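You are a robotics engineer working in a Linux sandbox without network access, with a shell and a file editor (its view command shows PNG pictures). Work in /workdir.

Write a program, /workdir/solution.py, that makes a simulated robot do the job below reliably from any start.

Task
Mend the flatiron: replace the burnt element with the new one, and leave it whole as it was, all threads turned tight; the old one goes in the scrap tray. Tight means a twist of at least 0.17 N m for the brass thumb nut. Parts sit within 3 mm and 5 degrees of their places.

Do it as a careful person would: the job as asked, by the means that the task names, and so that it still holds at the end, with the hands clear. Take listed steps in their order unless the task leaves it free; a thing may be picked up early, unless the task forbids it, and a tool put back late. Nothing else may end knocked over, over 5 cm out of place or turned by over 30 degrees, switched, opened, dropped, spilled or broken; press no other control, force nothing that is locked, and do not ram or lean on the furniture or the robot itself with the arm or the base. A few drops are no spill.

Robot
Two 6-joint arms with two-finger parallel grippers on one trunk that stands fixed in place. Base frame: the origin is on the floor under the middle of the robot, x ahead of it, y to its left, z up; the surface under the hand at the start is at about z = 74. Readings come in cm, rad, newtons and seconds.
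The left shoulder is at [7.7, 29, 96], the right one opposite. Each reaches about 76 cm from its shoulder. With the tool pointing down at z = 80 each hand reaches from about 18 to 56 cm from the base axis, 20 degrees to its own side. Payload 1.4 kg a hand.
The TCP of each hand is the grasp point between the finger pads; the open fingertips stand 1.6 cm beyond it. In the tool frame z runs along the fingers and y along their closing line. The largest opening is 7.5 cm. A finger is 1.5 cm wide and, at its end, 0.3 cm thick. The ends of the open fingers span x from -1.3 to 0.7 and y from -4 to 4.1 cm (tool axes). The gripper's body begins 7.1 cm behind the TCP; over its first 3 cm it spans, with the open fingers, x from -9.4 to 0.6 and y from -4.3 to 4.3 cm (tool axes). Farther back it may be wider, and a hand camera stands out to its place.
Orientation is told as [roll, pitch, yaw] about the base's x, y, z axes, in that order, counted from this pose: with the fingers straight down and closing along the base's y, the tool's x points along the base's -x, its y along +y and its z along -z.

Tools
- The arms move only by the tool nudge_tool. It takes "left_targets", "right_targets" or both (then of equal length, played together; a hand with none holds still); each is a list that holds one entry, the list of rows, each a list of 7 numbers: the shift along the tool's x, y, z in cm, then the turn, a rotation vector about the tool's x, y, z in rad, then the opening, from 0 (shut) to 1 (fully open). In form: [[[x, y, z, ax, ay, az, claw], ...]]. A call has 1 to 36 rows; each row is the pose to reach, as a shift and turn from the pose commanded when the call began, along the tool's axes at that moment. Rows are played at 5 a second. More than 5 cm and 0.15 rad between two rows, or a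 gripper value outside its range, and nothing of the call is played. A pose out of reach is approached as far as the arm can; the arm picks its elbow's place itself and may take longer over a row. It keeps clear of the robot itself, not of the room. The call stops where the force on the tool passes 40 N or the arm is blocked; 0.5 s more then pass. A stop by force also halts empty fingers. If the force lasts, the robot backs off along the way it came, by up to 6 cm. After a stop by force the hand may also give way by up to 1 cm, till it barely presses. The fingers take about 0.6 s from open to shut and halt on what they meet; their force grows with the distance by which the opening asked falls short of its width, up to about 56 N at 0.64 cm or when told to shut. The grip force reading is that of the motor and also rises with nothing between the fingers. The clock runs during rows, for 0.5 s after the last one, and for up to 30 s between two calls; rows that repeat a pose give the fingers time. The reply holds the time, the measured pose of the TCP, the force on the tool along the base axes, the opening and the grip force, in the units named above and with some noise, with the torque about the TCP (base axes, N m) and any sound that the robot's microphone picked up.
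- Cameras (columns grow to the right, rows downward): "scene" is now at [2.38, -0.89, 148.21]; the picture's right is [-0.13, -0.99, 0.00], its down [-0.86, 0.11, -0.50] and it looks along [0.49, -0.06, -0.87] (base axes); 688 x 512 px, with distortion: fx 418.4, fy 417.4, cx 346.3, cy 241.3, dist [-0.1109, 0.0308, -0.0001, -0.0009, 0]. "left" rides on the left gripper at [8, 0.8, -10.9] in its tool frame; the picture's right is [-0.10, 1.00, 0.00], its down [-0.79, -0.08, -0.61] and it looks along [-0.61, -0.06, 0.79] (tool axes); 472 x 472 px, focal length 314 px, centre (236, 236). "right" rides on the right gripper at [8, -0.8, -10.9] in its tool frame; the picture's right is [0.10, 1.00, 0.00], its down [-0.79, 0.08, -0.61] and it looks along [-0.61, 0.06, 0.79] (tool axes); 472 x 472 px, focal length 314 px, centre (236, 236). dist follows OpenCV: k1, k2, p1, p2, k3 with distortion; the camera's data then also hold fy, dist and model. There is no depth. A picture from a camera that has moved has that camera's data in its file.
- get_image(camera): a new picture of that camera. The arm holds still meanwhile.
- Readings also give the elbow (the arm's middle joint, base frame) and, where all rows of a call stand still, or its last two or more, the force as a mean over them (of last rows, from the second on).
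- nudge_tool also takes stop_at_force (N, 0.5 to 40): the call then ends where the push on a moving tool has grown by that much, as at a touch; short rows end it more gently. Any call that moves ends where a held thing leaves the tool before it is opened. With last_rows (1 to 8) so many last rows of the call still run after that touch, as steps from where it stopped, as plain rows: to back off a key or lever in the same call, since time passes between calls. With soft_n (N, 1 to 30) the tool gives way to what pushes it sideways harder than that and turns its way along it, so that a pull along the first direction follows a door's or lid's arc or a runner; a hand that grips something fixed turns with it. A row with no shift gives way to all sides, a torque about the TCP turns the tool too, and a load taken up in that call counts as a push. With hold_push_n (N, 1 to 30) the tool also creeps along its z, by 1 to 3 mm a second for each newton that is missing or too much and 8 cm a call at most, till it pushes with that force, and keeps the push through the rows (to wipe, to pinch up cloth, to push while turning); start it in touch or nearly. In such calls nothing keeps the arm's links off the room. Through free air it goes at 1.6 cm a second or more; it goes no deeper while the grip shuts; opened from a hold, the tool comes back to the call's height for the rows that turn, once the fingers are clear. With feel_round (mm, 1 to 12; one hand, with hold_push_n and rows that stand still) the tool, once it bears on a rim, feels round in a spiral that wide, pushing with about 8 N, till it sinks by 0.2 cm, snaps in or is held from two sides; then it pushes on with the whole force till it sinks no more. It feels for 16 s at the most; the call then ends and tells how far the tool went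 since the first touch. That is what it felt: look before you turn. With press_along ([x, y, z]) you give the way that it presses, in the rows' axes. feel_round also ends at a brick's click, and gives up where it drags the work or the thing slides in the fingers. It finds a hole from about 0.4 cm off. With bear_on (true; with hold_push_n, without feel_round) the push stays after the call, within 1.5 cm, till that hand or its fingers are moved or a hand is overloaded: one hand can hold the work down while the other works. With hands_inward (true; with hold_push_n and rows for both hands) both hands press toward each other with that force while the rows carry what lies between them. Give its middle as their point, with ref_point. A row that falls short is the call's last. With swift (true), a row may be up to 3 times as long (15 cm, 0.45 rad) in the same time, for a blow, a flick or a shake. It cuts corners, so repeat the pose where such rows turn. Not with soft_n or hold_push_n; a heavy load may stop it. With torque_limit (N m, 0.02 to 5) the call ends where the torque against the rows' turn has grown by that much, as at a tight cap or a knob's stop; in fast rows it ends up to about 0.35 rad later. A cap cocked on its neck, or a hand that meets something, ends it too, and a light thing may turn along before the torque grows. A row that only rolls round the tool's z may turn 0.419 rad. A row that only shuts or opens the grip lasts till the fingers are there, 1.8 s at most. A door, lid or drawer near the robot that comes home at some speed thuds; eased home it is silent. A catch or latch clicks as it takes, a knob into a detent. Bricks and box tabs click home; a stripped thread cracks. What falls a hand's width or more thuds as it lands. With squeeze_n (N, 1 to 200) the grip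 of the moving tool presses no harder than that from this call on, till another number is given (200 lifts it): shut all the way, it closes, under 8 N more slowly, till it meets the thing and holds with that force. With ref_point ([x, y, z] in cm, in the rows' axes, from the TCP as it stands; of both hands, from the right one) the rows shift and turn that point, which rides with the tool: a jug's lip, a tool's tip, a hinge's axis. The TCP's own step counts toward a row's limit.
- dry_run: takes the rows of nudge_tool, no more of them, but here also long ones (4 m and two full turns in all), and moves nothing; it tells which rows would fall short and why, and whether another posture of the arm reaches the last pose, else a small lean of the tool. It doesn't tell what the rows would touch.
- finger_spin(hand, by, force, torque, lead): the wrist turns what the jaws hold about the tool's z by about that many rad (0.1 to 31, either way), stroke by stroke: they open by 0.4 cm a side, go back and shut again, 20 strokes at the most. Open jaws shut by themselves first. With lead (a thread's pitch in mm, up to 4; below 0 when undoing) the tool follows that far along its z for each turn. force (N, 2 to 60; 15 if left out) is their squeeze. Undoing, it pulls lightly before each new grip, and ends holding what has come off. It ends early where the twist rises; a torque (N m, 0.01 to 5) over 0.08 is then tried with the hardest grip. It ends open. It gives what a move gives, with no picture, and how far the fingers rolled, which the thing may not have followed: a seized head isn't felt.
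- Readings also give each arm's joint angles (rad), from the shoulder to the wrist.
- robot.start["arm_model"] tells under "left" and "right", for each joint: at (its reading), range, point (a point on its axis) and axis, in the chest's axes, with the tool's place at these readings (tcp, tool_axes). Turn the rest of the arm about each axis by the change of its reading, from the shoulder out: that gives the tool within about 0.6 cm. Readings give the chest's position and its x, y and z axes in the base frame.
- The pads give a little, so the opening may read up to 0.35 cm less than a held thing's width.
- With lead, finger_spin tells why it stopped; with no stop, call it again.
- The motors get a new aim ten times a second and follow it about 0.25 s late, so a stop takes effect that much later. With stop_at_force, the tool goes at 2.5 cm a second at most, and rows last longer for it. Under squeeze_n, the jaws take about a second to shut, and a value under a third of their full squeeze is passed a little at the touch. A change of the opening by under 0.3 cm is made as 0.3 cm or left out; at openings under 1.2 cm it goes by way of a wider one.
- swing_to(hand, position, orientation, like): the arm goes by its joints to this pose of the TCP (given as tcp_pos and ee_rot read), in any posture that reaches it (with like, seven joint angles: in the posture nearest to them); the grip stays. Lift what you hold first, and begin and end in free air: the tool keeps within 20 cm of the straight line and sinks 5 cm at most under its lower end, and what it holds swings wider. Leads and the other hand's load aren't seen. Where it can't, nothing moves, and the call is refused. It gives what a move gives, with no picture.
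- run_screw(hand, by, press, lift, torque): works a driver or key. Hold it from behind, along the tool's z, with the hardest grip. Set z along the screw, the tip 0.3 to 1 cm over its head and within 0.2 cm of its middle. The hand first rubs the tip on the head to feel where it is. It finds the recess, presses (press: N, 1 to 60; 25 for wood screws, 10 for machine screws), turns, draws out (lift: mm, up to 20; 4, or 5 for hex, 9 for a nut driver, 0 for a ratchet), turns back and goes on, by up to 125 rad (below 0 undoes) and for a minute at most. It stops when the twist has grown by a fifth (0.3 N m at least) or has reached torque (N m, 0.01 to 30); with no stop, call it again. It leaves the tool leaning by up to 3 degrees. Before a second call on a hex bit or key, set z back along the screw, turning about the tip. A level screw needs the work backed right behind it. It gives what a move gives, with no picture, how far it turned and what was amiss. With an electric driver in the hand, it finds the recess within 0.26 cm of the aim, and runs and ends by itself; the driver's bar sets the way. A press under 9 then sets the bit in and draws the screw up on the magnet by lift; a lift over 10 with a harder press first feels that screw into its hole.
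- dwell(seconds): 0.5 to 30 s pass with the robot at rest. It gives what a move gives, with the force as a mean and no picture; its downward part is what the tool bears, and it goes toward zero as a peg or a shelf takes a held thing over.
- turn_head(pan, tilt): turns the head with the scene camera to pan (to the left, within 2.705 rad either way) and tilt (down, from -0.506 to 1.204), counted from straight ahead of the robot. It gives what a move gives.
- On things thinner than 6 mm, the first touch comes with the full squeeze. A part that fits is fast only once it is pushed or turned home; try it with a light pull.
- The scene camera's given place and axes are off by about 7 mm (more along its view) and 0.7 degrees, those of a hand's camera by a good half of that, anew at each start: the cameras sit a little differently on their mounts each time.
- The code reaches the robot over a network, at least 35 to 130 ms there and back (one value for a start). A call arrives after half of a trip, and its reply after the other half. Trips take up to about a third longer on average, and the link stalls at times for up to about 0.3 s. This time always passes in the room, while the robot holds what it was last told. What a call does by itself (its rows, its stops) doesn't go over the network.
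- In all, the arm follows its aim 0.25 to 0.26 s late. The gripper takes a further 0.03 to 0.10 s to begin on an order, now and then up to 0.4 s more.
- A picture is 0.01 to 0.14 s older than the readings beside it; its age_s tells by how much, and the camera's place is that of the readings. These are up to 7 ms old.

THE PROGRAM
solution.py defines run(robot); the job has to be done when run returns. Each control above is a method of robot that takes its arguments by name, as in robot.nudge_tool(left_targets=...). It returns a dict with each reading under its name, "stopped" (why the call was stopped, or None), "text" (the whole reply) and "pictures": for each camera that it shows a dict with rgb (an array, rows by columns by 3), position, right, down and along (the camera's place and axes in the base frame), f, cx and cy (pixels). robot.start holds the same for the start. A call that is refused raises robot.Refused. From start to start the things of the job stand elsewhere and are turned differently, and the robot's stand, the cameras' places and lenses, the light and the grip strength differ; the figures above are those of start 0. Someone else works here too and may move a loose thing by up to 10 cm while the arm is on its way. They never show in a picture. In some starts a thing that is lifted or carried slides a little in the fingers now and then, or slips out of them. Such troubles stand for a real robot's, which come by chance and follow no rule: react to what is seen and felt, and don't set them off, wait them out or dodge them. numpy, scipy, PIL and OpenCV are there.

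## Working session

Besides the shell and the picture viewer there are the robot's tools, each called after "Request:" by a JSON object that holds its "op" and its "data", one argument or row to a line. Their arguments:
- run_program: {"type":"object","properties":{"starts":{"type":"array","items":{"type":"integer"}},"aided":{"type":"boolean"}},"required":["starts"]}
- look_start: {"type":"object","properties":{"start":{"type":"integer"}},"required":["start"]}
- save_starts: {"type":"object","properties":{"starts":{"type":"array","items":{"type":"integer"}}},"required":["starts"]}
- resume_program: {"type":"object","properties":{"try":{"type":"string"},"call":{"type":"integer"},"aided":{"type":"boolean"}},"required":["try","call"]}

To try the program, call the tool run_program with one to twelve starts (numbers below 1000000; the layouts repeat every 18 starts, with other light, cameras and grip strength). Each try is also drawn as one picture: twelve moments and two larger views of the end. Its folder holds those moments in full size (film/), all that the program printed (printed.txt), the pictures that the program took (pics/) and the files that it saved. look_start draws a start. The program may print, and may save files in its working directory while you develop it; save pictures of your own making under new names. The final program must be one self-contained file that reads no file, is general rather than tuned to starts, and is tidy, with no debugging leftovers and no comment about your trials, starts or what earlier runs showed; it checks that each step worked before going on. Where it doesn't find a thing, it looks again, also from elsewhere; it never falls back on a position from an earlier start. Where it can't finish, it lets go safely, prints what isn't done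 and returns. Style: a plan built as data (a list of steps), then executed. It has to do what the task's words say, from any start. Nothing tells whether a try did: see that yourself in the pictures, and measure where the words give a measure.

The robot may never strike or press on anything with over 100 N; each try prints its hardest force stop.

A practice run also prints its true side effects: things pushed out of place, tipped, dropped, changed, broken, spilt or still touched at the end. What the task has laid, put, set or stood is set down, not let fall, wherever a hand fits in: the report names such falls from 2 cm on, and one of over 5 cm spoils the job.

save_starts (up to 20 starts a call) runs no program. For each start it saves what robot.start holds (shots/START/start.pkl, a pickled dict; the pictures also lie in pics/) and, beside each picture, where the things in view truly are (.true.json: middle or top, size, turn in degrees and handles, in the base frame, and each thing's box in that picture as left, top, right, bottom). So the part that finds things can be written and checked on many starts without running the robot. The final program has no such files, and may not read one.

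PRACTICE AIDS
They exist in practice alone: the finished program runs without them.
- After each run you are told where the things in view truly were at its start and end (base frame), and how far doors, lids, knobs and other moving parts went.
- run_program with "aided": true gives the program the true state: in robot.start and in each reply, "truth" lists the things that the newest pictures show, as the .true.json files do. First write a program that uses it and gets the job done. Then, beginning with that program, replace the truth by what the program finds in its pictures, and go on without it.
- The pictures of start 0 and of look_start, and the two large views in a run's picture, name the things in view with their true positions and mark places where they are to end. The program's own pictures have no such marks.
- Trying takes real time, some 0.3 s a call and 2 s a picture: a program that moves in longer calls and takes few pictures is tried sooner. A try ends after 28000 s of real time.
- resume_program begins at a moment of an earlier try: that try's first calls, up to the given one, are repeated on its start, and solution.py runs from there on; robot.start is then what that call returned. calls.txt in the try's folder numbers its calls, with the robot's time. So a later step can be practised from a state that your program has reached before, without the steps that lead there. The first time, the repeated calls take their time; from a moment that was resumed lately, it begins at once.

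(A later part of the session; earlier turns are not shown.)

View /workdir/start0/pics/000_scene.png

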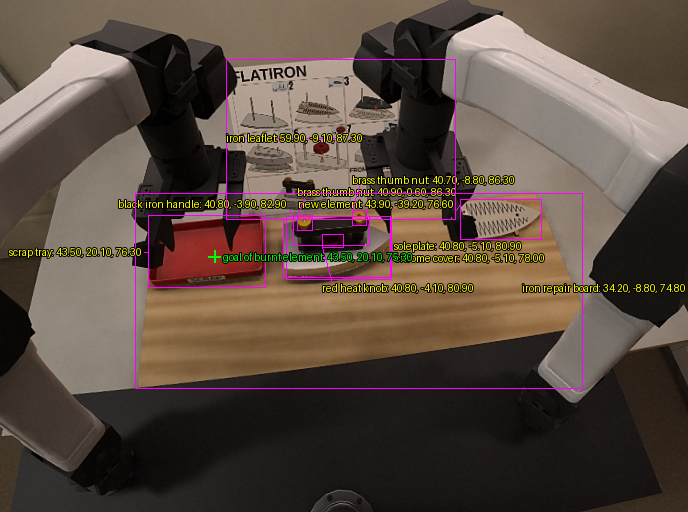

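```bash
cd /workdir; cat dev/mont.py; cat dev/ortho.py; cat dev/truth_table.py; python3 dev/truth_table.py; ls shots/0 shots/0/pics; ls runs/008_start0 runs/009_start0 runs/010_start0 runs/013_start0; cat dev/fingers2.py
```

```text
import sys,cv2,numpy as np,glob
# usage: mont.py out cols scale files...
out,cols,sc=sys.argv[1],int(sys.argv[2]),float(sys.argv[3]); rot='-r' in sys.argv
fs=[f for f in sys.argv[4:] if f!='-r']
ims=[]
for f in fs:
    i=cv2.imread(f)
    if rot and 'scene' not in f: i=cv2.rotate(i,cv2.ROTATE_180)
    i=cv2.resize(i,None,fx=sc,fy=sc,interpolation=cv2.INTER_CUBIC if sc>1 else cv2.INTER_AREA)
    cv2.putText(i,f.split('/')[-1][:-4],(4,14),0,0.5,(0,255,255),1); ims.append(i)
H=max(i.shape[0] for i in ims);W=max(i.shape[1] for i in ims)
rows=-(-len(ims)//cols); M=np.zeros((rows*H,cols*W,3),np.uint8)
for k,i in enumerate(ims): M[k//cols*H:k//cols*H+i.shape[0],k%cols*W:k%cols*W+i.shape[1]]=i
cv2.imwrite(out,M)
import pickle,cv2,numpy as np,sys
def ortho(r,c,yaw,z,xr=(-11.5,11.5),yr=(-6.5,6.5),s=60,gam=.6):
    xs=np.arange(xr[0],xr[1],1/s); ys=np.arange(yr[1],yr[0],-1/s); X,Y=np.meshgrid(xs,ys)
    a=np.radians(yaw); P=np.stack([c[0]+X*np.cos(a)-Y*np.sin(a),c[1]+X*np.sin(a)+Y*np.cos(a),X*0+z],-1)
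    q=(P-r['tc'])@r['Rc']; uv=(q[...,:2]/q[...,2:]*313.6+235.5).astype(np.float32)
    im=cv2.remap(r['rgb'],uv[...,0],uv[...,1],cv2.INTER_CUBIC); im=(255*(im/255.)**gam).astype(np.uint8)[...,::-1].copy()
    for x in range(int(xr[0]),int(xr[1])+1):
        cv2.putText(im,str(x),(int((x-xr[0])*s)-8,12),0,.45,(0,255,255))
        for y in range(int(yr[0]),int(yr[1])+1): cv2.circle(im,(int((x-xr[0])*s),int((yr[1]-y)*s)),1,(0,200,0),-1)
    return im
if __name__=='__main__':
    R9=pickle.load(open('runs/009_start0/rec.pkl','rb')); R8=pickle.load(open('runs/008_start0/rec.pkl','rb'))
    a=ortho(R9[9],(37.95,-17.45),-91.2,75.7); b=ortho(R9[1],(37.95,-17.45),-91.2,76.8)
    cv2.imwrite('view/m.png',np.vstack([a,b]))
import json,pickle,sys
for s in range(18):
    d=pickle.load(open(f'shots/{s}/start.pkl','rb'))
    t={}
    for c in ['left','right','scene']:
        for i,th in enumerate(json.load(open(f'shots/{s}/pics/000_{c}.true.json'))['things']):
            t[(th['name'],str(th.get('centre',th.get('top'))))]=th
    print('== start',s,d['left_tcp_pos'],d['right_tcp_pos'],d['head pan, tilt'],d['chest position'], d['pictures']['scene']['position'],d['pictures']['left']['f'])
    for k,th in sorted(t.items()):
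        print('   ',th['name'],th.get('centre',th.get('top')),th['size'],th['yaw'],th.get('foot_top_z'))
== start 0 [30.63, 13.42, 100.66] [30.28, -14.61, 100.77] [-0.126, 1.052] [-0.0, -0.01, 96.0] [  2.38  -0.89 148.21] 313.6
    black iron handle [40.8, -3.9, 82.9] [13.5, 2.6, 5.2] -92.0 [80.3, 85.5]
    brass thumb nut [40.7, -8.8, 86.3] [2.5, 2.5, 1.6] -92.0 [85.5, 87.1]
    brass thumb nut [40.9, 0.6, 86.3] [2.5, 2.5, 1.6] -92.0 [85.5, 87.1]
    chrome cover [40.8, -5.1, 78.0] [20.3, 10.6, 4.6] -92.0 [75.7, 80.3]
    iron leaflet [59.9, -9.1, 87.3] [42.0, 19.3, 26.5] -91.0 [74.0, 100.5]
    iron repair board [34.2, -8.8, 74.8] [82.0, 32.0, 1.7] -91.0 [74.0, 75.7]
    new element [43.9, -39.2, 76.6] [18.6, 9.1, 1.9] -91.0 [75.7, 77.6]
    red heat knob [40.8, -4.1, 80.9] [4.0, 4.0, 1.3] -92.0 [80.3, 81.6]
    scrap [43.5, 20.1, 75.3] [20.9, 11.9] -91.0 None
    scrap tray [43.5, 20.1, 76.3] [21.5, 12.5, 2.8] -91.0 [74.9, 77.7]
    soleplate [40.8, -5.1, 80.9] [20.4, 10.8, 12.0] -92.0 [74.9, 86.9]
== start 1 [26.88, 5.72, 100.68] [32.13, -22.89, 100.6] [-0.164, 1.08] [0.01, -0.01, 95.98] [  2.14  -1.11 148.02] 313.6
    black iron handle [34.4, -11.2, 82.9] [13.5, 2.6, 5.2] -50.0 [80.3, 85.5]
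    brass thumb nut [31.5, -7.8, 86.3] [2.5, 2.5, 1.6] -50.0 [85.5, 87.1]
    brass thumb nut [37.6, -15.0, 86.3] [2.5, 2.5, 1.6] -50.0 [85.5, 87.1]
    chrome cover [35.2, -12.1, 78.0] [20.3, 10.6, 4.6] -50.0 [75.7, 80.3]
    iron leaflet [65.2, -15.1, 87.3] [42.0, 19.3, 26.5] -87.0 [74.0, 100.5]
    iron repair board [39.5, -16.5, 74.8] [82.0, 32.0, 1.7] -87.0 [74.0, 75.7]
    new element [51.2, -46.2, 76.6] [18.6, 9.1, 1.9] -87.0 [75.7, 77.6]
    red heat knob [34.6, -11.4, 80.9] [4.0, 4.0, 1.3] -50.0 [80.3, 81.6]
    scrap [46.9, 12.9, 75.3] [20.9, 11.9] -87.0 None
    scrap tray [46.9, 12.9, 76.3] [21.5, 12.5, 2.8] -87.0 [74.9, 77.7]
    soleplate [35.2, -12.1, 80.9] [20.4, 10.8, 12.0] -50.0 [74.9, 86.9]
== start 2 [30.05, 14.32, 100.64] [30.02, -14.43, 100.59] [-0.115, 1.065] [0.0, -0.01, 95.99] [  2.3   -0.79 148.13] 313.6
    black iron handle [38.5, -0.5, 82.9] [13.5, 2.6, 5.2] -89.0 [80.3, 85.5]
    brass thumb nut [38.5, 3.9, 86.3] [2.5, 2.5, 1.6] -89.0 [85.5, 87.1]
    brass thumb nut [38.6, -5.5, 86.3] [2.5, 2.5, 1.6] -89.0 [85.5, 87.1]
    chrome cover [38.6, -1.7, 78.0] [20.3, 10.6, 4.6] -89.0 [75.7, 80.3]
    iron leaflet [59.7, -7.7, 87.3] [42.0, 19.3, 26.5] -89.0 [74.0, 100.5]
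    iron repair board [34.0, -8.3, 74.8] [82.0, 32.0, 1.7] -89.0 [74.0, 75.7]
    new element [44.7, -38.4, 76.6] [18.6, 9.1, 1.9] -89.0 [75.7, 77.6]
    red heat knob [38.5, -0.8, 80.9] [4.0, 4.0, 1.3] -89.0 [80.3, 81.6]
    scrap [42.3, 20.9, 75.3] [20.9, 11.9] -89.0 None
    scrap tray [42.3, 20.9, 76.3] [21.5, 12.5, 2.8] -89.0 [74.9, 77.7]
    soleplate [38.6, -1.7, 80.9] [20.4, 10.8, 12.0] -89.0 [74.9, 86.9]
== start 3 [30.15, 14.11, 100.62] [26.05, -8.56, 100.62] [0.084, 1.033] [0.01, -0.01, 96.0] [  2.55   0.61 148.35] 313.6
    black iron handle [41.0, -0.6, 82.9] [13.5, 2.6, 5.2] -86.0 [80.3, 85.5]
    brass thumb nut [40.7, 3.8, 86.3] [2.5, 2.5, 1.6] -86.0 [85.5, 87.1]
    brass thumb nut [41.3, -5.6, 86.3] [2.5, 2.5, 1.6] -86.0 [85.5, 87.1]
    chrome cover [41.1, -1.8, 78.0] [20.3, 10.6, 4.6] -86.0 [75.7, 80.3]
    iron repair board [44.3, -7.5, 74.8] [82.0, 32.0, 1.7] -87.0 [74.0, 75.7]
    new element [55.8, -37.3, 76.6] [18.6, 9.1, 1.9] -87.0 [75.7, 77.6]
    red heat knob [41.0, -0.9, 80.9] [4.0, 4.0, 1.3] -86.0 [80.3, 81.6]
    scrap [51.9, 21.9, 75.3] [20.9, 11.9] -87.0 None
    scrap tray [51.9, 21.9, 76.3] [21.5, 12.5, 2.8] -87.0 [74.9, 77.7]
    soleplate [41.1, -1.8, 80.9] [20.4, 10.8, 12.0] -86.0 [74.9, 86.9]
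== start 4 [29.11, 16.39, 100.66] [30.35, -13.76, 100.58] [-0.089, 1.004] [-0.0, 0.03, 96.01] [  2.76  -0.66 148.57] 313.6
    black iron handle [43.5, -0.6, 82.9] [13.5, 2.6, 5.2] -73.0 [80.3, 85.5]
    brass thumb nut [42.2, 3.7, 86.3] [2.5, 2.5, 1.6] -73.0 [85.5, 87.1]
    brass thumb nut [45.0, -5.3, 86.3] [2.5, 2.5, 1.6] -73.0 [85.5, 87.1]
    chrome cover [43.9, -1.7, 78.0] [20.3, 10.6, 4.6] -73.0 [75.7, 80.3]
    iron leaflet [63.6, -5.7, 87.3] [42.0, 19.3, 26.5] -88.0 [74.0, 100.5]
    iron repair board [37.9, -6.7, 74.8] [82.0, 32.0, 1.7] -88.0 [74.0, 75.7]
    new element [49.1, -36.6, 76.6] [18.6, 9.1, 1.9] -88.0 [75.7, 77.6]
    red heat knob [43.6, -0.8, 80.9] [4.0, 4.0, 1.3] -73.0 [80.3, 81.6]
    scrap [45.8, 22.6, 75.3] [20.9, 11.9] -88.0 None
    scrap tray [45.8, 22.6, 76.3] [21.5, 12.5, 2.8] -88.0 [74.9, 77.7]
    soleplate [43.9, -1.7, 80.9] [20.4, 10.8, 12.0] -73.0 [74.9, 86.9]
== start 5 [27.09, 4.09, 100.66] [27.9, -18.16, 100.63] [-0.084, 1.009] [-0.0, 0.0, 95.99] [  2.71  -0.62 148.52] 313.6
    black iron handle [42.4, -9.8, 82.9] [13.5, 2.6, 5.2] -93.0 [80.3, 85.5]
    brass thumb nut [42.1, -14.8, 86.3] [2.5, 2.5, 1.6] -93.0 [85.5, 87.1]
    brass thumb nut [42.6, -5.4, 86.3] [2.5, 2.5, 1.6] -93.0 [85.5, 87.1]
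    chrome cover [42.3, -11.0, 78.0] [20.3, 10.6, 4.6] -93.0 [75.7, 80.3]
    iron repair board [48.5, -16.7, 74.8] [82.0, 32.0, 1.7] -93.0 [74.0, 75.7]
    new element [57.0, -47.4, 76.6] [18.6, 9.1, 1.9] -93.0 [75.7, 77.6]
    red heat knob [42.4, -10.1, 80.9] [4.0, 4.0, 1.3] -93.0 [80.3, 81.6]
    scrap [59.0, 11.9, 75.3] [20.9, 11.9] -93.0 None
    scrap tray [59.0, 11.9, 76.3] [21.5, 12.5, 2.8] -93.0 [74.9, 77.7]
    soleplate [42.3, -11.0, 80.9] [20.4, 10.8, 12.0] -93.0 [74.9, 86.9]
== start 6 [26.43, 7.27, 100.61] [34.48, -23.49, 100.57] [-0.059, 1.038] [-0.0, 0.02, 96.01] [  2.52  -0.42 148.31] 313.6
    black iron handle [41.3, -12.2, 82.9] [13.5, 2.6, 5.2] -45.0 [80.3, 85.5]
    brass thumb nut [38.1, -9.1, 86.3] [2.5, 2.5, 1.6] -45.0 [85.5, 87.1]
    brass thumb nut [44.8, -15.7, 86.3] [2.5, 2.5, 1.6] -45.0 [85.5, 87.1]
    chrome cover [42.1, -13.1, 78.0] [20.3, 10.6, 4.6] -45.0 [75.7, 80.3]
    iron leaflet [69.4, -16.6, 87.3] [42.0, 19.3, 26.5] -88.0 [74.0, 100.5]
    iron repair board [43.7, -17.6, 74.8] [82.0, 32.0, 1.7] -88.0 [74.0, 75.7]
    new element [54.9, -47.5, 76.6] [18.6, 9.1, 1.9] -88.0 [75.7, 77.6]
    red heat knob [41.5, -12.4, 80.9] [4.0, 4.0, 1.3] -45.0 [80.3, 81.6]
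    scrap [51.6, 11.7, 75.3] [20.9, 11.9] -88.0 None
    scrap tray [51.6, 11.7, 76.3] [21.5, 12.5, 2.8] -88.0 [74.9, 77.7]
    soleplate [42.1, -13.1, 80.9] [20.4, 10.8, 12.0] -45.0 [74.9, 86.9]
== start 7 [27.1, 3.96, 100.66] [32.48, -22.37, 100.6] [-0.108, 0.969] [0.0, 0.0, 96.0] [  2.97  -0.81 148.82] 313.6
    black iron handle [48.9, -11.9, 82.9] [13.5, 2.6, 5.2] -85.0 [80.3, 85.5]
    brass thumb nut [48.5, -7.5, 86.3] [2.5, 2.5, 1.6] -85.0 [85.5, 87.1]
    brass thumb nut [49.4, -16.8, 86.3] [2.5, 2.5, 1.6] -85.0 [85.5, 87.1]
    chrome cover [49.0, -13.1, 78.0] [20.3, 10.6, 4.6] -85.0 [75.7, 80.3]
    iron leaflet [74.0, -17.5, 87.3] [42.0, 19.3, 26.5] -90.0 [74.0, 100.5]
    iron repair board [48.3, -17.6, 74.8] [82.0, 32.0, 1.7] -90.0 [74.0, 75.7]
    new element [58.3, -47.9, 76.6] [18.6, 9.1, 1.9] -90.0 [75.7, 77.6]
    red heat knob [49.0, -12.1, 80.9] [4.0, 4.0, 1.3] -85.0 [80.3, 81.6]
    scrap [57.2, 11.4, 75.3] [20.9, 11.9] -90.0 None
    scrap tray [57.2, 11.4, 76.3] [21.5, 12.5, 2.8] -90.0 [74.9, 77.7]
    soleplate [49.0, -13.1, 80.9] [20.4, 10.8, 12.0] -85.0 [74.9, 86.9]
== start 8 [29.85, 15.17, 100.59] [26.63, -6.25, 100.61] [-0.019, 1.009] [0.01, 0.0, 96.01] [  2.75  -0.15 148.53] 313.6
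    black iron handle [46.1, 3.6, 82.9] [13.5, 2.6, 5.2] -98.0 [80.3, 85.5]
    brass thumb nut [45.4, -1.3, 86.3] [2.5, 2.5, 1.6] -98.0 [85.5, 87.1]
    brass thumb nut [46.7, 8.0, 86.3] [2.5, 2.5, 1.6] -98.0 [85.5, 87.1]
    chrome cover [45.9, 2.5, 78.0] [20.3, 10.6, 4.6] -98.0 [75.7, 80.3]
    iron leaflet [65.0, -3.7, 87.3] [42.0, 19.3, 26.5] -94.0 [74.0, 100.5]
    iron repair board [39.3, -1.7, 74.8] [82.0, 32.0, 1.7] -94.0 [74.0, 75.7]
    new element [47.0, -32.7, 76.6] [18.6, 9.1, 1.9] -94.0 [75.7, 77.6]
    red heat knob [46.1, 3.4, 80.9] [4.0, 4.0, 1.3] -98.0 [80.3, 81.6]
    scrap [50.6, 26.5, 75.3] [20.9, 11.9] -94.0 None
    scrap tray [50.6, 26.5, 76.3] [21.5, 12.5, 2.8] -94.0 [74.9, 77.7]
    soleplate [45.9, 2.5, 80.9] [20.4, 10.8, 12.0] -98.0 [74.9, 86.9]
== start 9 [26.7, 5.98, 100.64] [28.08, -18.05, 100.63] [-0.068, 1.049] [0.0, -0.01, 96.0] [  2.45  -0.48 148.23] 313.6
    black iron handle [40.5, -8.7, 82.9] [13.5, 2.6, 5.2] -89.0 [80.3, 85.5]
    brass thumb nut [40.4, -4.3, 86.3] [2.5, 2.5, 1.6] -89.0 [85.5, 87.1]
    brass thumb nut [40.6, -13.7, 86.3] [2.5, 2.5, 1.6] -89.0 [85.5, 87.1]
    chrome cover [40.5, -9.9, 78.0] [20.3, 10.6, 4.6] -89.0 [75.7, 80.3]
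    iron leaflet [60.9, -15.4, 87.3] [42.0, 19.3, 26.5] -87.0 [74.0, 100.5]
    iron repair board [35.2, -16.6, 74.8] [82.0, 32.0, 1.7] -87.0 [74.0, 75.7]
    new element [46.7, -46.4, 76.6] [18.6, 9.1, 1.9] -87.0 [75.7, 77.6]
    red heat knob [40.5, -9.0, 80.9] [4.0, 4.0, 1.3] -89.0 [80.3, 81.6]
    scrap [42.7, 12.8, 75.3] [20.9, 11.9] -87.0 None
    scrap tray [42.7, 12.8, 76.3] [21.5, 12.5, 2.8] -87.0 [74.9, 77.7]
    soleplate [40.5, -9.9, 80.9] [20.4, 10.8, 12.0] -89.0 [74.9, 86.9]
== start 10 [27.03, 3.27, 100.68] [28.63, -17.24, 100.61] [-0.072, 1.058] [0.01, 0.01, 95.99] [  2.38  -0.5  148.17] 313.6
    black iron handle [39.7, -12.0, 82.9] [13.5, 2.6, 5.2] -82.0 [80.3, 85.5]
    brass thumb nut [39.1, -7.6, 86.3] [2.5, 2.5, 1.6] -82.0 [85.5, 87.1]
    brass thumb nut [40.4, -16.9, 86.3] [2.5, 2.5, 1.6] -82.0 [85.5, 87.1]
    chrome cover [39.9, -13.1, 78.0] [20.3, 10.6, 4.6] -82.0 [75.7, 80.3]
    iron leaflet [59.1, -18.4, 87.3] [42.0, 19.3, 26.5] -90.0 [74.0, 100.5]
    iron repair board [33.4, -18.4, 74.8] [82.0, 32.0, 1.7] -90.0 [74.0, 75.7]
    new element [43.5, -48.7, 76.6] [18.6, 9.1, 1.9] -90.0 [75.7, 77.6]
    red heat knob [39.8, -12.2, 80.9] [4.0, 4.0, 1.3] -82.0 [80.3, 81.6]
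    scrap [42.4, 10.6, 75.3] [20.9, 11.9] -90.0 None
    scrap tray [42.4, 10.6, 76.3] [21.5, 12.5, 2.8] -90.0 [74.9, 77.7]
    soleplate [39.9, -13.1, 80.9] [20.4, 10.8, 12.0] -82.0 [74.9, 86.9]
== start 11 [27.02, 2.97, 100.73] [30.07, -25.44, 100.59] [-0.234, 1.058] [0.0, 0.01, 96.0] [  2.21  -1.63 148.17] 313.6
    black iron handle [35.2, -11.1, 82.9] [13.5, 2.6, 5.2] -72.0 [80.3, 85.5]
    brass thumb nut [33.9, -6.9, 86.3] [2.5, 2.5, 1.6] -72.0 [85.5, 87.1]
    brass thumb nut [36.7, -15.8, 86.3] [2.5, 2.5, 1.6] -72.0 [85.5, 87.1]
    chrome cover [35.6, -12.2, 78.0] [20.3, 10.6, 4.6] -72.0 [75.7, 80.3]
    iron leaflet [60.9, -15.7, 87.3] [42.0, 19.3, 26.5] -85.0 [74.0, 100.5]
    iron repair board [35.2, -18.0, 74.8] [82.0, 32.0, 1.7] -85.0 [74.0, 75.7]
    new element [48.0, -47.3, 76.6] [18.6, 9.1, 1.9] -85.0 [75.7, 77.6]
    red heat knob [35.3, -11.4, 80.9] [4.0, 4.0, 1.3] -72.0 [80.3, 81.6]
    scrap tray [41.6, 11.7, 76.3] [21.5, 12.5, 2.8] -85.0 [74.9, 77.7]
    soleplate [35.6, -12.2, 80.9] [20.4, 10.8, 12.0] -72.0 [74.9, 86.9]
== start 12 [30.22, 13.88, 100.47] [25.88, -9.02, 100.58] [-0.182, 1.07] [-0.01, -0.02, 96.01] [  2.19  -1.24 148.09] 313.6
    black iron handle [37.4, 0.3, 82.9] [13.5, 2.6, 5.2] -77.0 [80.3, 85.5]
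    brass thumb nut [36.4, 4.6, 86.3] [2.5, 2.5, 1.6] -77.0 [85.5, 87.1]
    brass thumb nut [38.5, -4.5, 86.3] [2.5, 2.5, 1.6] -77.0 [85.5, 87.1]
    chrome cover [37.7, -0.8, 78.0] [20.3, 10.6, 4.6] -77.0 [75.7, 80.3]
    iron leaflet [65.2, -5.5, 87.3] [42.0, 19.3, 26.5] -88.0 [74.0, 100.5]
    iron repair board [39.5, -6.5, 74.8] [82.0, 32.0, 1.7] -88.0 [74.0, 75.7]
    new element [50.7, -36.4, 76.6] [18.6, 9.1, 1.9] -88.0 [75.7, 77.6]
    red heat knob [37.5, 0.1, 80.9] [4.0, 4.0, 1.3] -77.0 [80.3, 81.6]
    scrap [47.3, 22.8, 75.3] [20.9, 11.9] -88.0 None
    scrap tray [47.3, 22.8, 76.3] [21.5, 12.5, 2.8] -88.0 [74.9, 77.7]
    soleplate [37.7, -0.8, 80.9] [20.4, 10.8, 12.0] -77.0 [74.9, 86.9]
== start 13 [26.13, 8.08, 100.61] [29.53, -15.51, 100.58] [-0.208, 1.045] [0.0, -0.01, 96.01] [  2.32  -1.47 148.26] 313.6
    black iron handle [38.6, -7.4, 82.9] [13.5, 2.6, 5.2] -104.0 [80.3, 85.5]
    brass thumb nut [37.4, -12.2, 86.3] [2.5, 2.5, 1.6] -104.0 [85.5, 87.1]
    brass thumb nut [39.7, -3.1, 86.3] [2.5, 2.5, 1.6] -104.0 [85.5, 87.1]
    chrome cover [38.3, -8.5, 78.0] [20.3, 10.6, 4.6] -104.0 [75.7, 80.3]
    iron leaflet [63.2, -14.4, 87.3] [42.0, 19.3, 26.5] -91.0 [74.0, 100.5]
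    iron repair board [37.5, -13.8, 74.8] [82.0, 32.0, 1.7] -91.0 [74.0, 75.7]
    new element [46.8, -44.3, 76.6] [18.6, 9.1, 1.9] -91.0 [75.7, 77.6]
    red heat knob [38.5, -7.6, 80.9] [4.0, 4.0, 1.3] -104.0 [80.3, 81.6]
    scrap [47.2, 15.0, 75.3] [20.9, 11.9] -91.0 None
    scrap tray [47.2, 15.0, 76.3] [21.5, 12.5, 2.8] -91.0 [74.9, 77.7]
    soleplate [38.3, -8.5, 80.9] [20.4, 10.8, 12.0] -104.0 [74.9, 86.9]
== start 14 [25.53, 9.68, 100.6] [28.97, -16.29, 100.59] [-0.527, 1.082] [0.01, -0.01, 95.98] [  1.29  -3.43 148.01] 313.6
    black iron handle [43.6, -2.9, 82.9] [13.5, 2.6, 5.2] -140.0 [80.3, 85.5]
    brass thumb nut [39.8, -6.1, 86.3] [2.5, 2.5, 1.6] -140.0 [85.5, 87.1]
    brass thumb nut [47.0, 0.0, 86.3] [2.5, 2.5, 1.6] -140.0 [85.5, 87.1]
    chrome cover [42.7, -3.7, 78.0] [20.3, 10.6, 4.6] -140.0 [75.7, 80.3]
    iron leaflet [59.8, -29.5, 87.3] [42.0, 19.3, 26.5] -138.0 [74.0, 100.5]
    iron repair board [42.7, -10.4, 74.8] [82.0, 32.0, 1.7] -138.0 [74.0, 75.7]
    new element [26.8, -38.0, 76.6] [18.6, 9.1, 1.9] -138.0 [75.7, 77.6]
    red heat knob [43.4, -3.1, 80.9] [4.0, 4.0, 1.3] -140.0 [80.3, 81.6]
    scrap [70.3, 2.2, 75.3] [20.9, 11.9] -138.0 None
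    soleplate [42.7, -3.7, 80.9] [20.4, 10.8, 12.0] -140.0 [74.9, 86.9]
== start 15 [29.98, 14.72, 100.79] [30.16, -14.28, 100.58] [-0.148, 0.998] [-0.0, -0.0, 95.99] [  2.74  -1.09 148.6 ] 313.6
    black iron handle [46.6, -2.1, 82.9] [13.5, 2.6, 5.2] -101.0 [80.3, 85.5]
    brass thumb nut [45.6, -7.0, 86.3] [2.5, 2.5, 1.6] -101.0 [85.5, 87.1]
    brass thumb nut [47.5, 2.2, 86.3] [2.5, 2.5, 1.6] -101.0 [85.5, 87.1]
    chrome cover [46.3, -3.3, 78.0] [20.3, 10.6, 4.6] -101.0 [75.7, 80.3]
    iron leaflet [68.3, -10.2, 87.3] [42.0, 19.3, 26.5] -95.0 [74.0, 100.5]
    iron repair board [42.6, -8.0, 74.8] [82.0, 32.0, 1.7] -95.0 [74.0, 75.7]
    new element [50.0, -39.1, 76.6] [18.6, 9.1, 1.9] -95.0 [75.7, 77.6]
    red heat knob [46.5, -2.4, 80.9] [4.0, 4.0, 1.3] -101.0 [80.3, 81.6]
    scrap [54.1, 20.1, 75.3] [20.9, 11.9] -95.0 None
    scrap tray [54.1, 20.1, 76.3] [21.5, 12.5, 2.8] -95.0 [74.9, 77.7]
    soleplate [46.3, -3.3, 80.9] [20.4, 10.8, 12.0] -101.0 [74.9, 86.9]
== start 16 [25.81, 9.1, 100.62] [29.32, -15.75, 100.56] [-0.18, 1.058] [-0.01, 0.01, 96.02] [  2.29  -1.25 148.17] 313.6
    black iron handle [35.4, -5.8, 82.9] [13.5, 2.6, 5.2] -89.0 [80.3, 85.5]
    brass thumb nut [35.3, -1.4, 86.3] [2.5, 2.5, 1.6] -89.0 [85.5, 87.1]
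    brass thumb nut [35.5, -10.8, 86.3] [2.5, 2.5, 1.6] -89.0 [85.5, 87.1]
    chrome cover [35.4, -7.0, 78.0] [20.3, 10.6, 4.6] -89.0 [75.7, 80.3]
    iron leaflet [66.1, -17.3, 87.3] [42.0, 19.3, 26.5] -89.0 [74.0, 100.5]
    iron repair board [40.4, -17.9, 74.8] [82.0, 32.0, 1.7] -89.0 [74.0, 75.7]
    new element [51.1, -48.0, 76.6] [18.6, 9.1, 1.9] -89.0 [75.7, 77.6]
    red heat knob [35.4, -6.1, 80.9] [4.0, 4.0, 1.3] -89.0 [80.3, 81.6]
    scrap [48.7, 11.3, 75.3] [20.9, 11.9] -89.0 None
    scrap tray [48.7, 11.3, 76.3] [21.5, 12.5, 2.8] -89.0 [74.9, 77.7]
    soleplate [35.4, -7.0, 80.9] [20.4, 10.8, 12.0] -89.0 [74.9, 86.9]
== start 17 [26.84, 5.54, 100.62] [32.31, -22.64, 100.57] [-0.141, 0.977] [-0.01, -0.0, 95.99] [  2.89  -1.06 148.76] 313.6
    black iron handle [47.8, -11.0, 82.9] [13.5, 2.6, 5.2] -81.0 [80.3, 85.5]
    brass thumb nut [47.2, -6.6, 86.3] [2.5, 2.5, 1.6] -81.0 [85.5, 87.1]
    brass thumb nut [48.6, -15.9, 86.3] [2.5, 2.5, 1.6] -81.0 [85.5, 87.1]
    chrome cover [48.0, -12.2, 78.0] [20.3, 10.6, 4.6] -81.0 [75.7, 80.3]
    iron repair board [51.8, -17.1, 74.8] [82.0, 32.0, 1.7] -91.0 [74.0, 75.7]
    new element [61.1, -47.6, 76.6] [18.6, 9.1, 1.9] -91.0 [75.7, 77.6]
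    red heat knob [47.9, -11.2, 80.9] [4.0, 4.0, 1.3] -81.0 [80.3, 81.6]
    scrap [61.5, 11.7, 75.3] [20.9, 11.9] -91.0 None
    scrap tray [61.5, 11.7, 76.3] [21.5, 12.5, 2.8] -91.0 [74.9, 77.7]
    soleplate [48.0, -12.2, 80.9] [20.4, 10.8, 12.0] -81.0 [74.9, 86.9]
shots/0:
pics
start.pkl

shots/0/pics:
000_left.json
000_left.png
000_left.true.json
000_right.json
000_right.png
000_right.true.json
000_scene.json
000_scene.png
000_scene.true.json
runs/008_start0:
calls.txt
film
film.png
pics
printed.txt
rec.pkl
solution.py
v01_handle_above.png
v02_handle_at.png
v03_handle_grip.png
v04_handle_up.png
v05_handle_low.png
v06_handle_set.png
v07_knob_above.png
v08_knob_at.png
v09_knob_grip.png
v10_knob_up.png
v11_knob_low.png
v12_knob_set.png
v13_cover_above.png
v14_cover_at.png
v15_cover_grip.png
v16_cover_up.png
v17_cover_low.png
v18_cover_set.png
v19_inner.png
v20_inner.png
v21_inner.png
v22_inner.png
v23_inner.png
v24_inner.png
v25_inner.png
v26_inner.png

runs/009_start0:
calls.txt
film
film.png
pics
printed.txt
rec.pkl
solution.py
v01_pressure_high.png
v02_pressure_above.png
v03_pressure_at.png
v04_pressure_grip.png
v05_pressure_up.png
v06_pressure_low.png
v07_pressure_set.png
v08_burnt.png
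v09_burnt.png
v10_burnt.png
v11_burnt.png
v12_burnt.png
v13_burnt_high.png
v14_burnt_above.png
v15_burnt_at.png
v16_burnt_grip.png
v17_burnt_up.png
v18_hover.png
v19_tried.png
v20_hover.png
v21_tried.png
v22_hover.png
v23_tried.png

runs/010_start0:
calls.txt
film
film.png
pics
printed.txt
rec.pkl
solution.py
v01_low.png
v02_set.png
v03_over.png
v04_in.png
v05_spread.png
v06_after.png

runs/013_start0:
calls.txt
film
film.png
pics
printed.txt
rec.pkl
solution.py
v01_above.png
v02_at.png
v03_up.png
v04_over.png
v05_on.png
v06_seated.png
v07_end.png
from fingers import *
recs=[r for run in('008','009','010','013') for r in pickle.load(open(f'runs/{run}_start0/rec.pkl','rb')) if r['arm']=='right']
class Wire:
    def __init__(s,V):
        s.P=[];s.T=[];s.seg=[]
        for k,(a,b) in enumerate(zip(V,V[1:])):
            n=max(3,int(np.linalg.norm(b-a)/.2))
            for t in np.linspace(.15,.85,n) if n==3 else np.linspace(.06,.94,n): s.P.append(a+(b-a)*t); s.T.append(unit(b-a)); s.seg.append(k)
        s.P=np.array(s.P);s.T=np.array(s.T);s.seg=np.array(s.seg)
    def contour(s,eye): return s.P,s.T
    def hides(s,p,e): return np.zeros(len(p),bool)
def side(V,gap,sg): return (V+[0,gap/2,0])*[1,sg,1]
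V=np.array([(1.3,2.3,-3.5),(.6,.65,-.4),(.45,.25,1.55),(.45,0,1.6),(-.5,0,1.6),(-1.3,0,-.5),(-2.2,0,-3)])
M0=stepped(NOM['right'],vec(-0.1012,-0.21281,-0.26872,-0.00298,0.00456,0.00325))
# manual init from corner pixels (left finger, right finger) in picture 008/11
px=np.array([[(230,425),(1250,520)],[(455,235),(1000,270)],[(526,128),(922,157)],[(541,128),(905,160)],[(543,200),(891,215)],[(532,330),(890,340)],[(505,510),(893,540)]],float); px=(px+[0,450])/3-.5
P0=Picture(data(recs[11]['rgb']),M0)
def r0(x):
    P0.eye=stepped(M0,vec(0,x[-1],0,0,0,0)); W=x[:-1].reshape(-1,3)
    return np.r_[(np.stack([P0.project(side(W,5.62,s)) for s in(-1,1)],1)-px).ravel()/2,(W-V).ravel()/.5,W[3:,1]/.01,(W[2:5,2]-1.6)/.02]
x=least_squares(r0,np.r_[V.ravel(),0]).x; V=x[:-1].reshape(-1,3); M0=stepped(M0,vec(0,x[-1],0,0,0,0)); print(V,x[-1])
pics=[(Picture(data(r['rgb']),M0),r['gap'],1) for r in recs]
mounts=[]
for d in S:
    for n in('left','right'):
        P=Picture(d['pictures'][n],NOM[n]); g=d[n+'_finger_gap']
        T,q,c=fit([Wire(side(V,g,s)) for s in(-1,1)],np.eye(4),[P],[.3]*3+[.005]*3,(20,15,10,6,4,3,2))
        pics.append((P,g,len(mounts))); mounts.append((n,step_between(NOM[n],inverse(T)@NOM[n])))
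names=[m[0] for m in mounts]; Y=np.array([m[1] for m in mounts]); V0=V.copy()
for reach in(5,3,2):
    obs=[]
    for P,g,m in pics:
        P.eye=stepped(NOM[names[m]],Y[m])
        for sg in(-1,1):
            w=Wire(side(V,g,sg)); e,a,c=P.nearest_edges(w.P,w.T,reach); ok=(c>.99)&((w.seg<2)|(g>1)); obs.append((P,g,m,sg,e[ok],w.seg[ok]))
    def res(x,raw=False):
        W=x[:V.size].reshape(-1,3); Z=x[V.size:].reshape(-1,6); out=[]; E=[stepped(NOM[n],z) for n,z in zip(names,Z)]
        for P,g,m,sg,e,seg in obs:
            P.eye=E[m]; u=P.project(side(W,g,sg)); t=unit(np.diff(u,axis=0))[seg]; d=e-u[seg]; out.append(d[:,0]*t[:,1]-d[:,1]*t[:,0])
        out=np.concatenate(out)
        if raw: return out
        return np.r_[out/np.sqrt(1+np.abs(out)/.4)/.5,(Z/([.25]*3+[.005]*3)).ravel(),(W-V0).ravel()/.5,W[3:,1]/.02,(W[3:5,2]-1.6)/.05]
    x=least_squares(res,np.r_[V.ravel(),Y.ravel()],max_nfev=6,x_scale='jac').x; V=x[:V.size].reshape(-1,3); Y=x[V.size:].reshape(-1,6)
    o=res(x,True); seg=np.concatenate([b[5] for b in obs]); print([np.median(np.abs(o[seg==k])).round(2) for k in range(6)])
print(V); print('mean',Y[::2].mean(0),Y[1::2].mean(0),'sd',Y.std(0)); print(Y[[0,1,4,5]])
for f in('0','2'):
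    c=pickle.load(open(f'dev/cal_004_start{f}.pkl','rb')); print([np.r_[c[n][9:12],c[n][6:9]] for n in('left','right')])
pickle.dump((V,Y),open('dev/fingers.pkl','wb'))
```

```bash
cd /workdir; python3 dev/mont.py view/m1.png 4 1 runs/008_start0/v0[1-9]* runs/008_start0/v1[0-2]*; python3 dev/mont.py view/m2.png 4 1 runs/008_start0/v1[3-9]* runs/008_start0/v2[0-4]*; python3 dev/mont.py view/m3.png 4 1 runs/009_start0/v0[1-9]* runs/009_start0/v1[0-2]*
```

```text
(no output)
```

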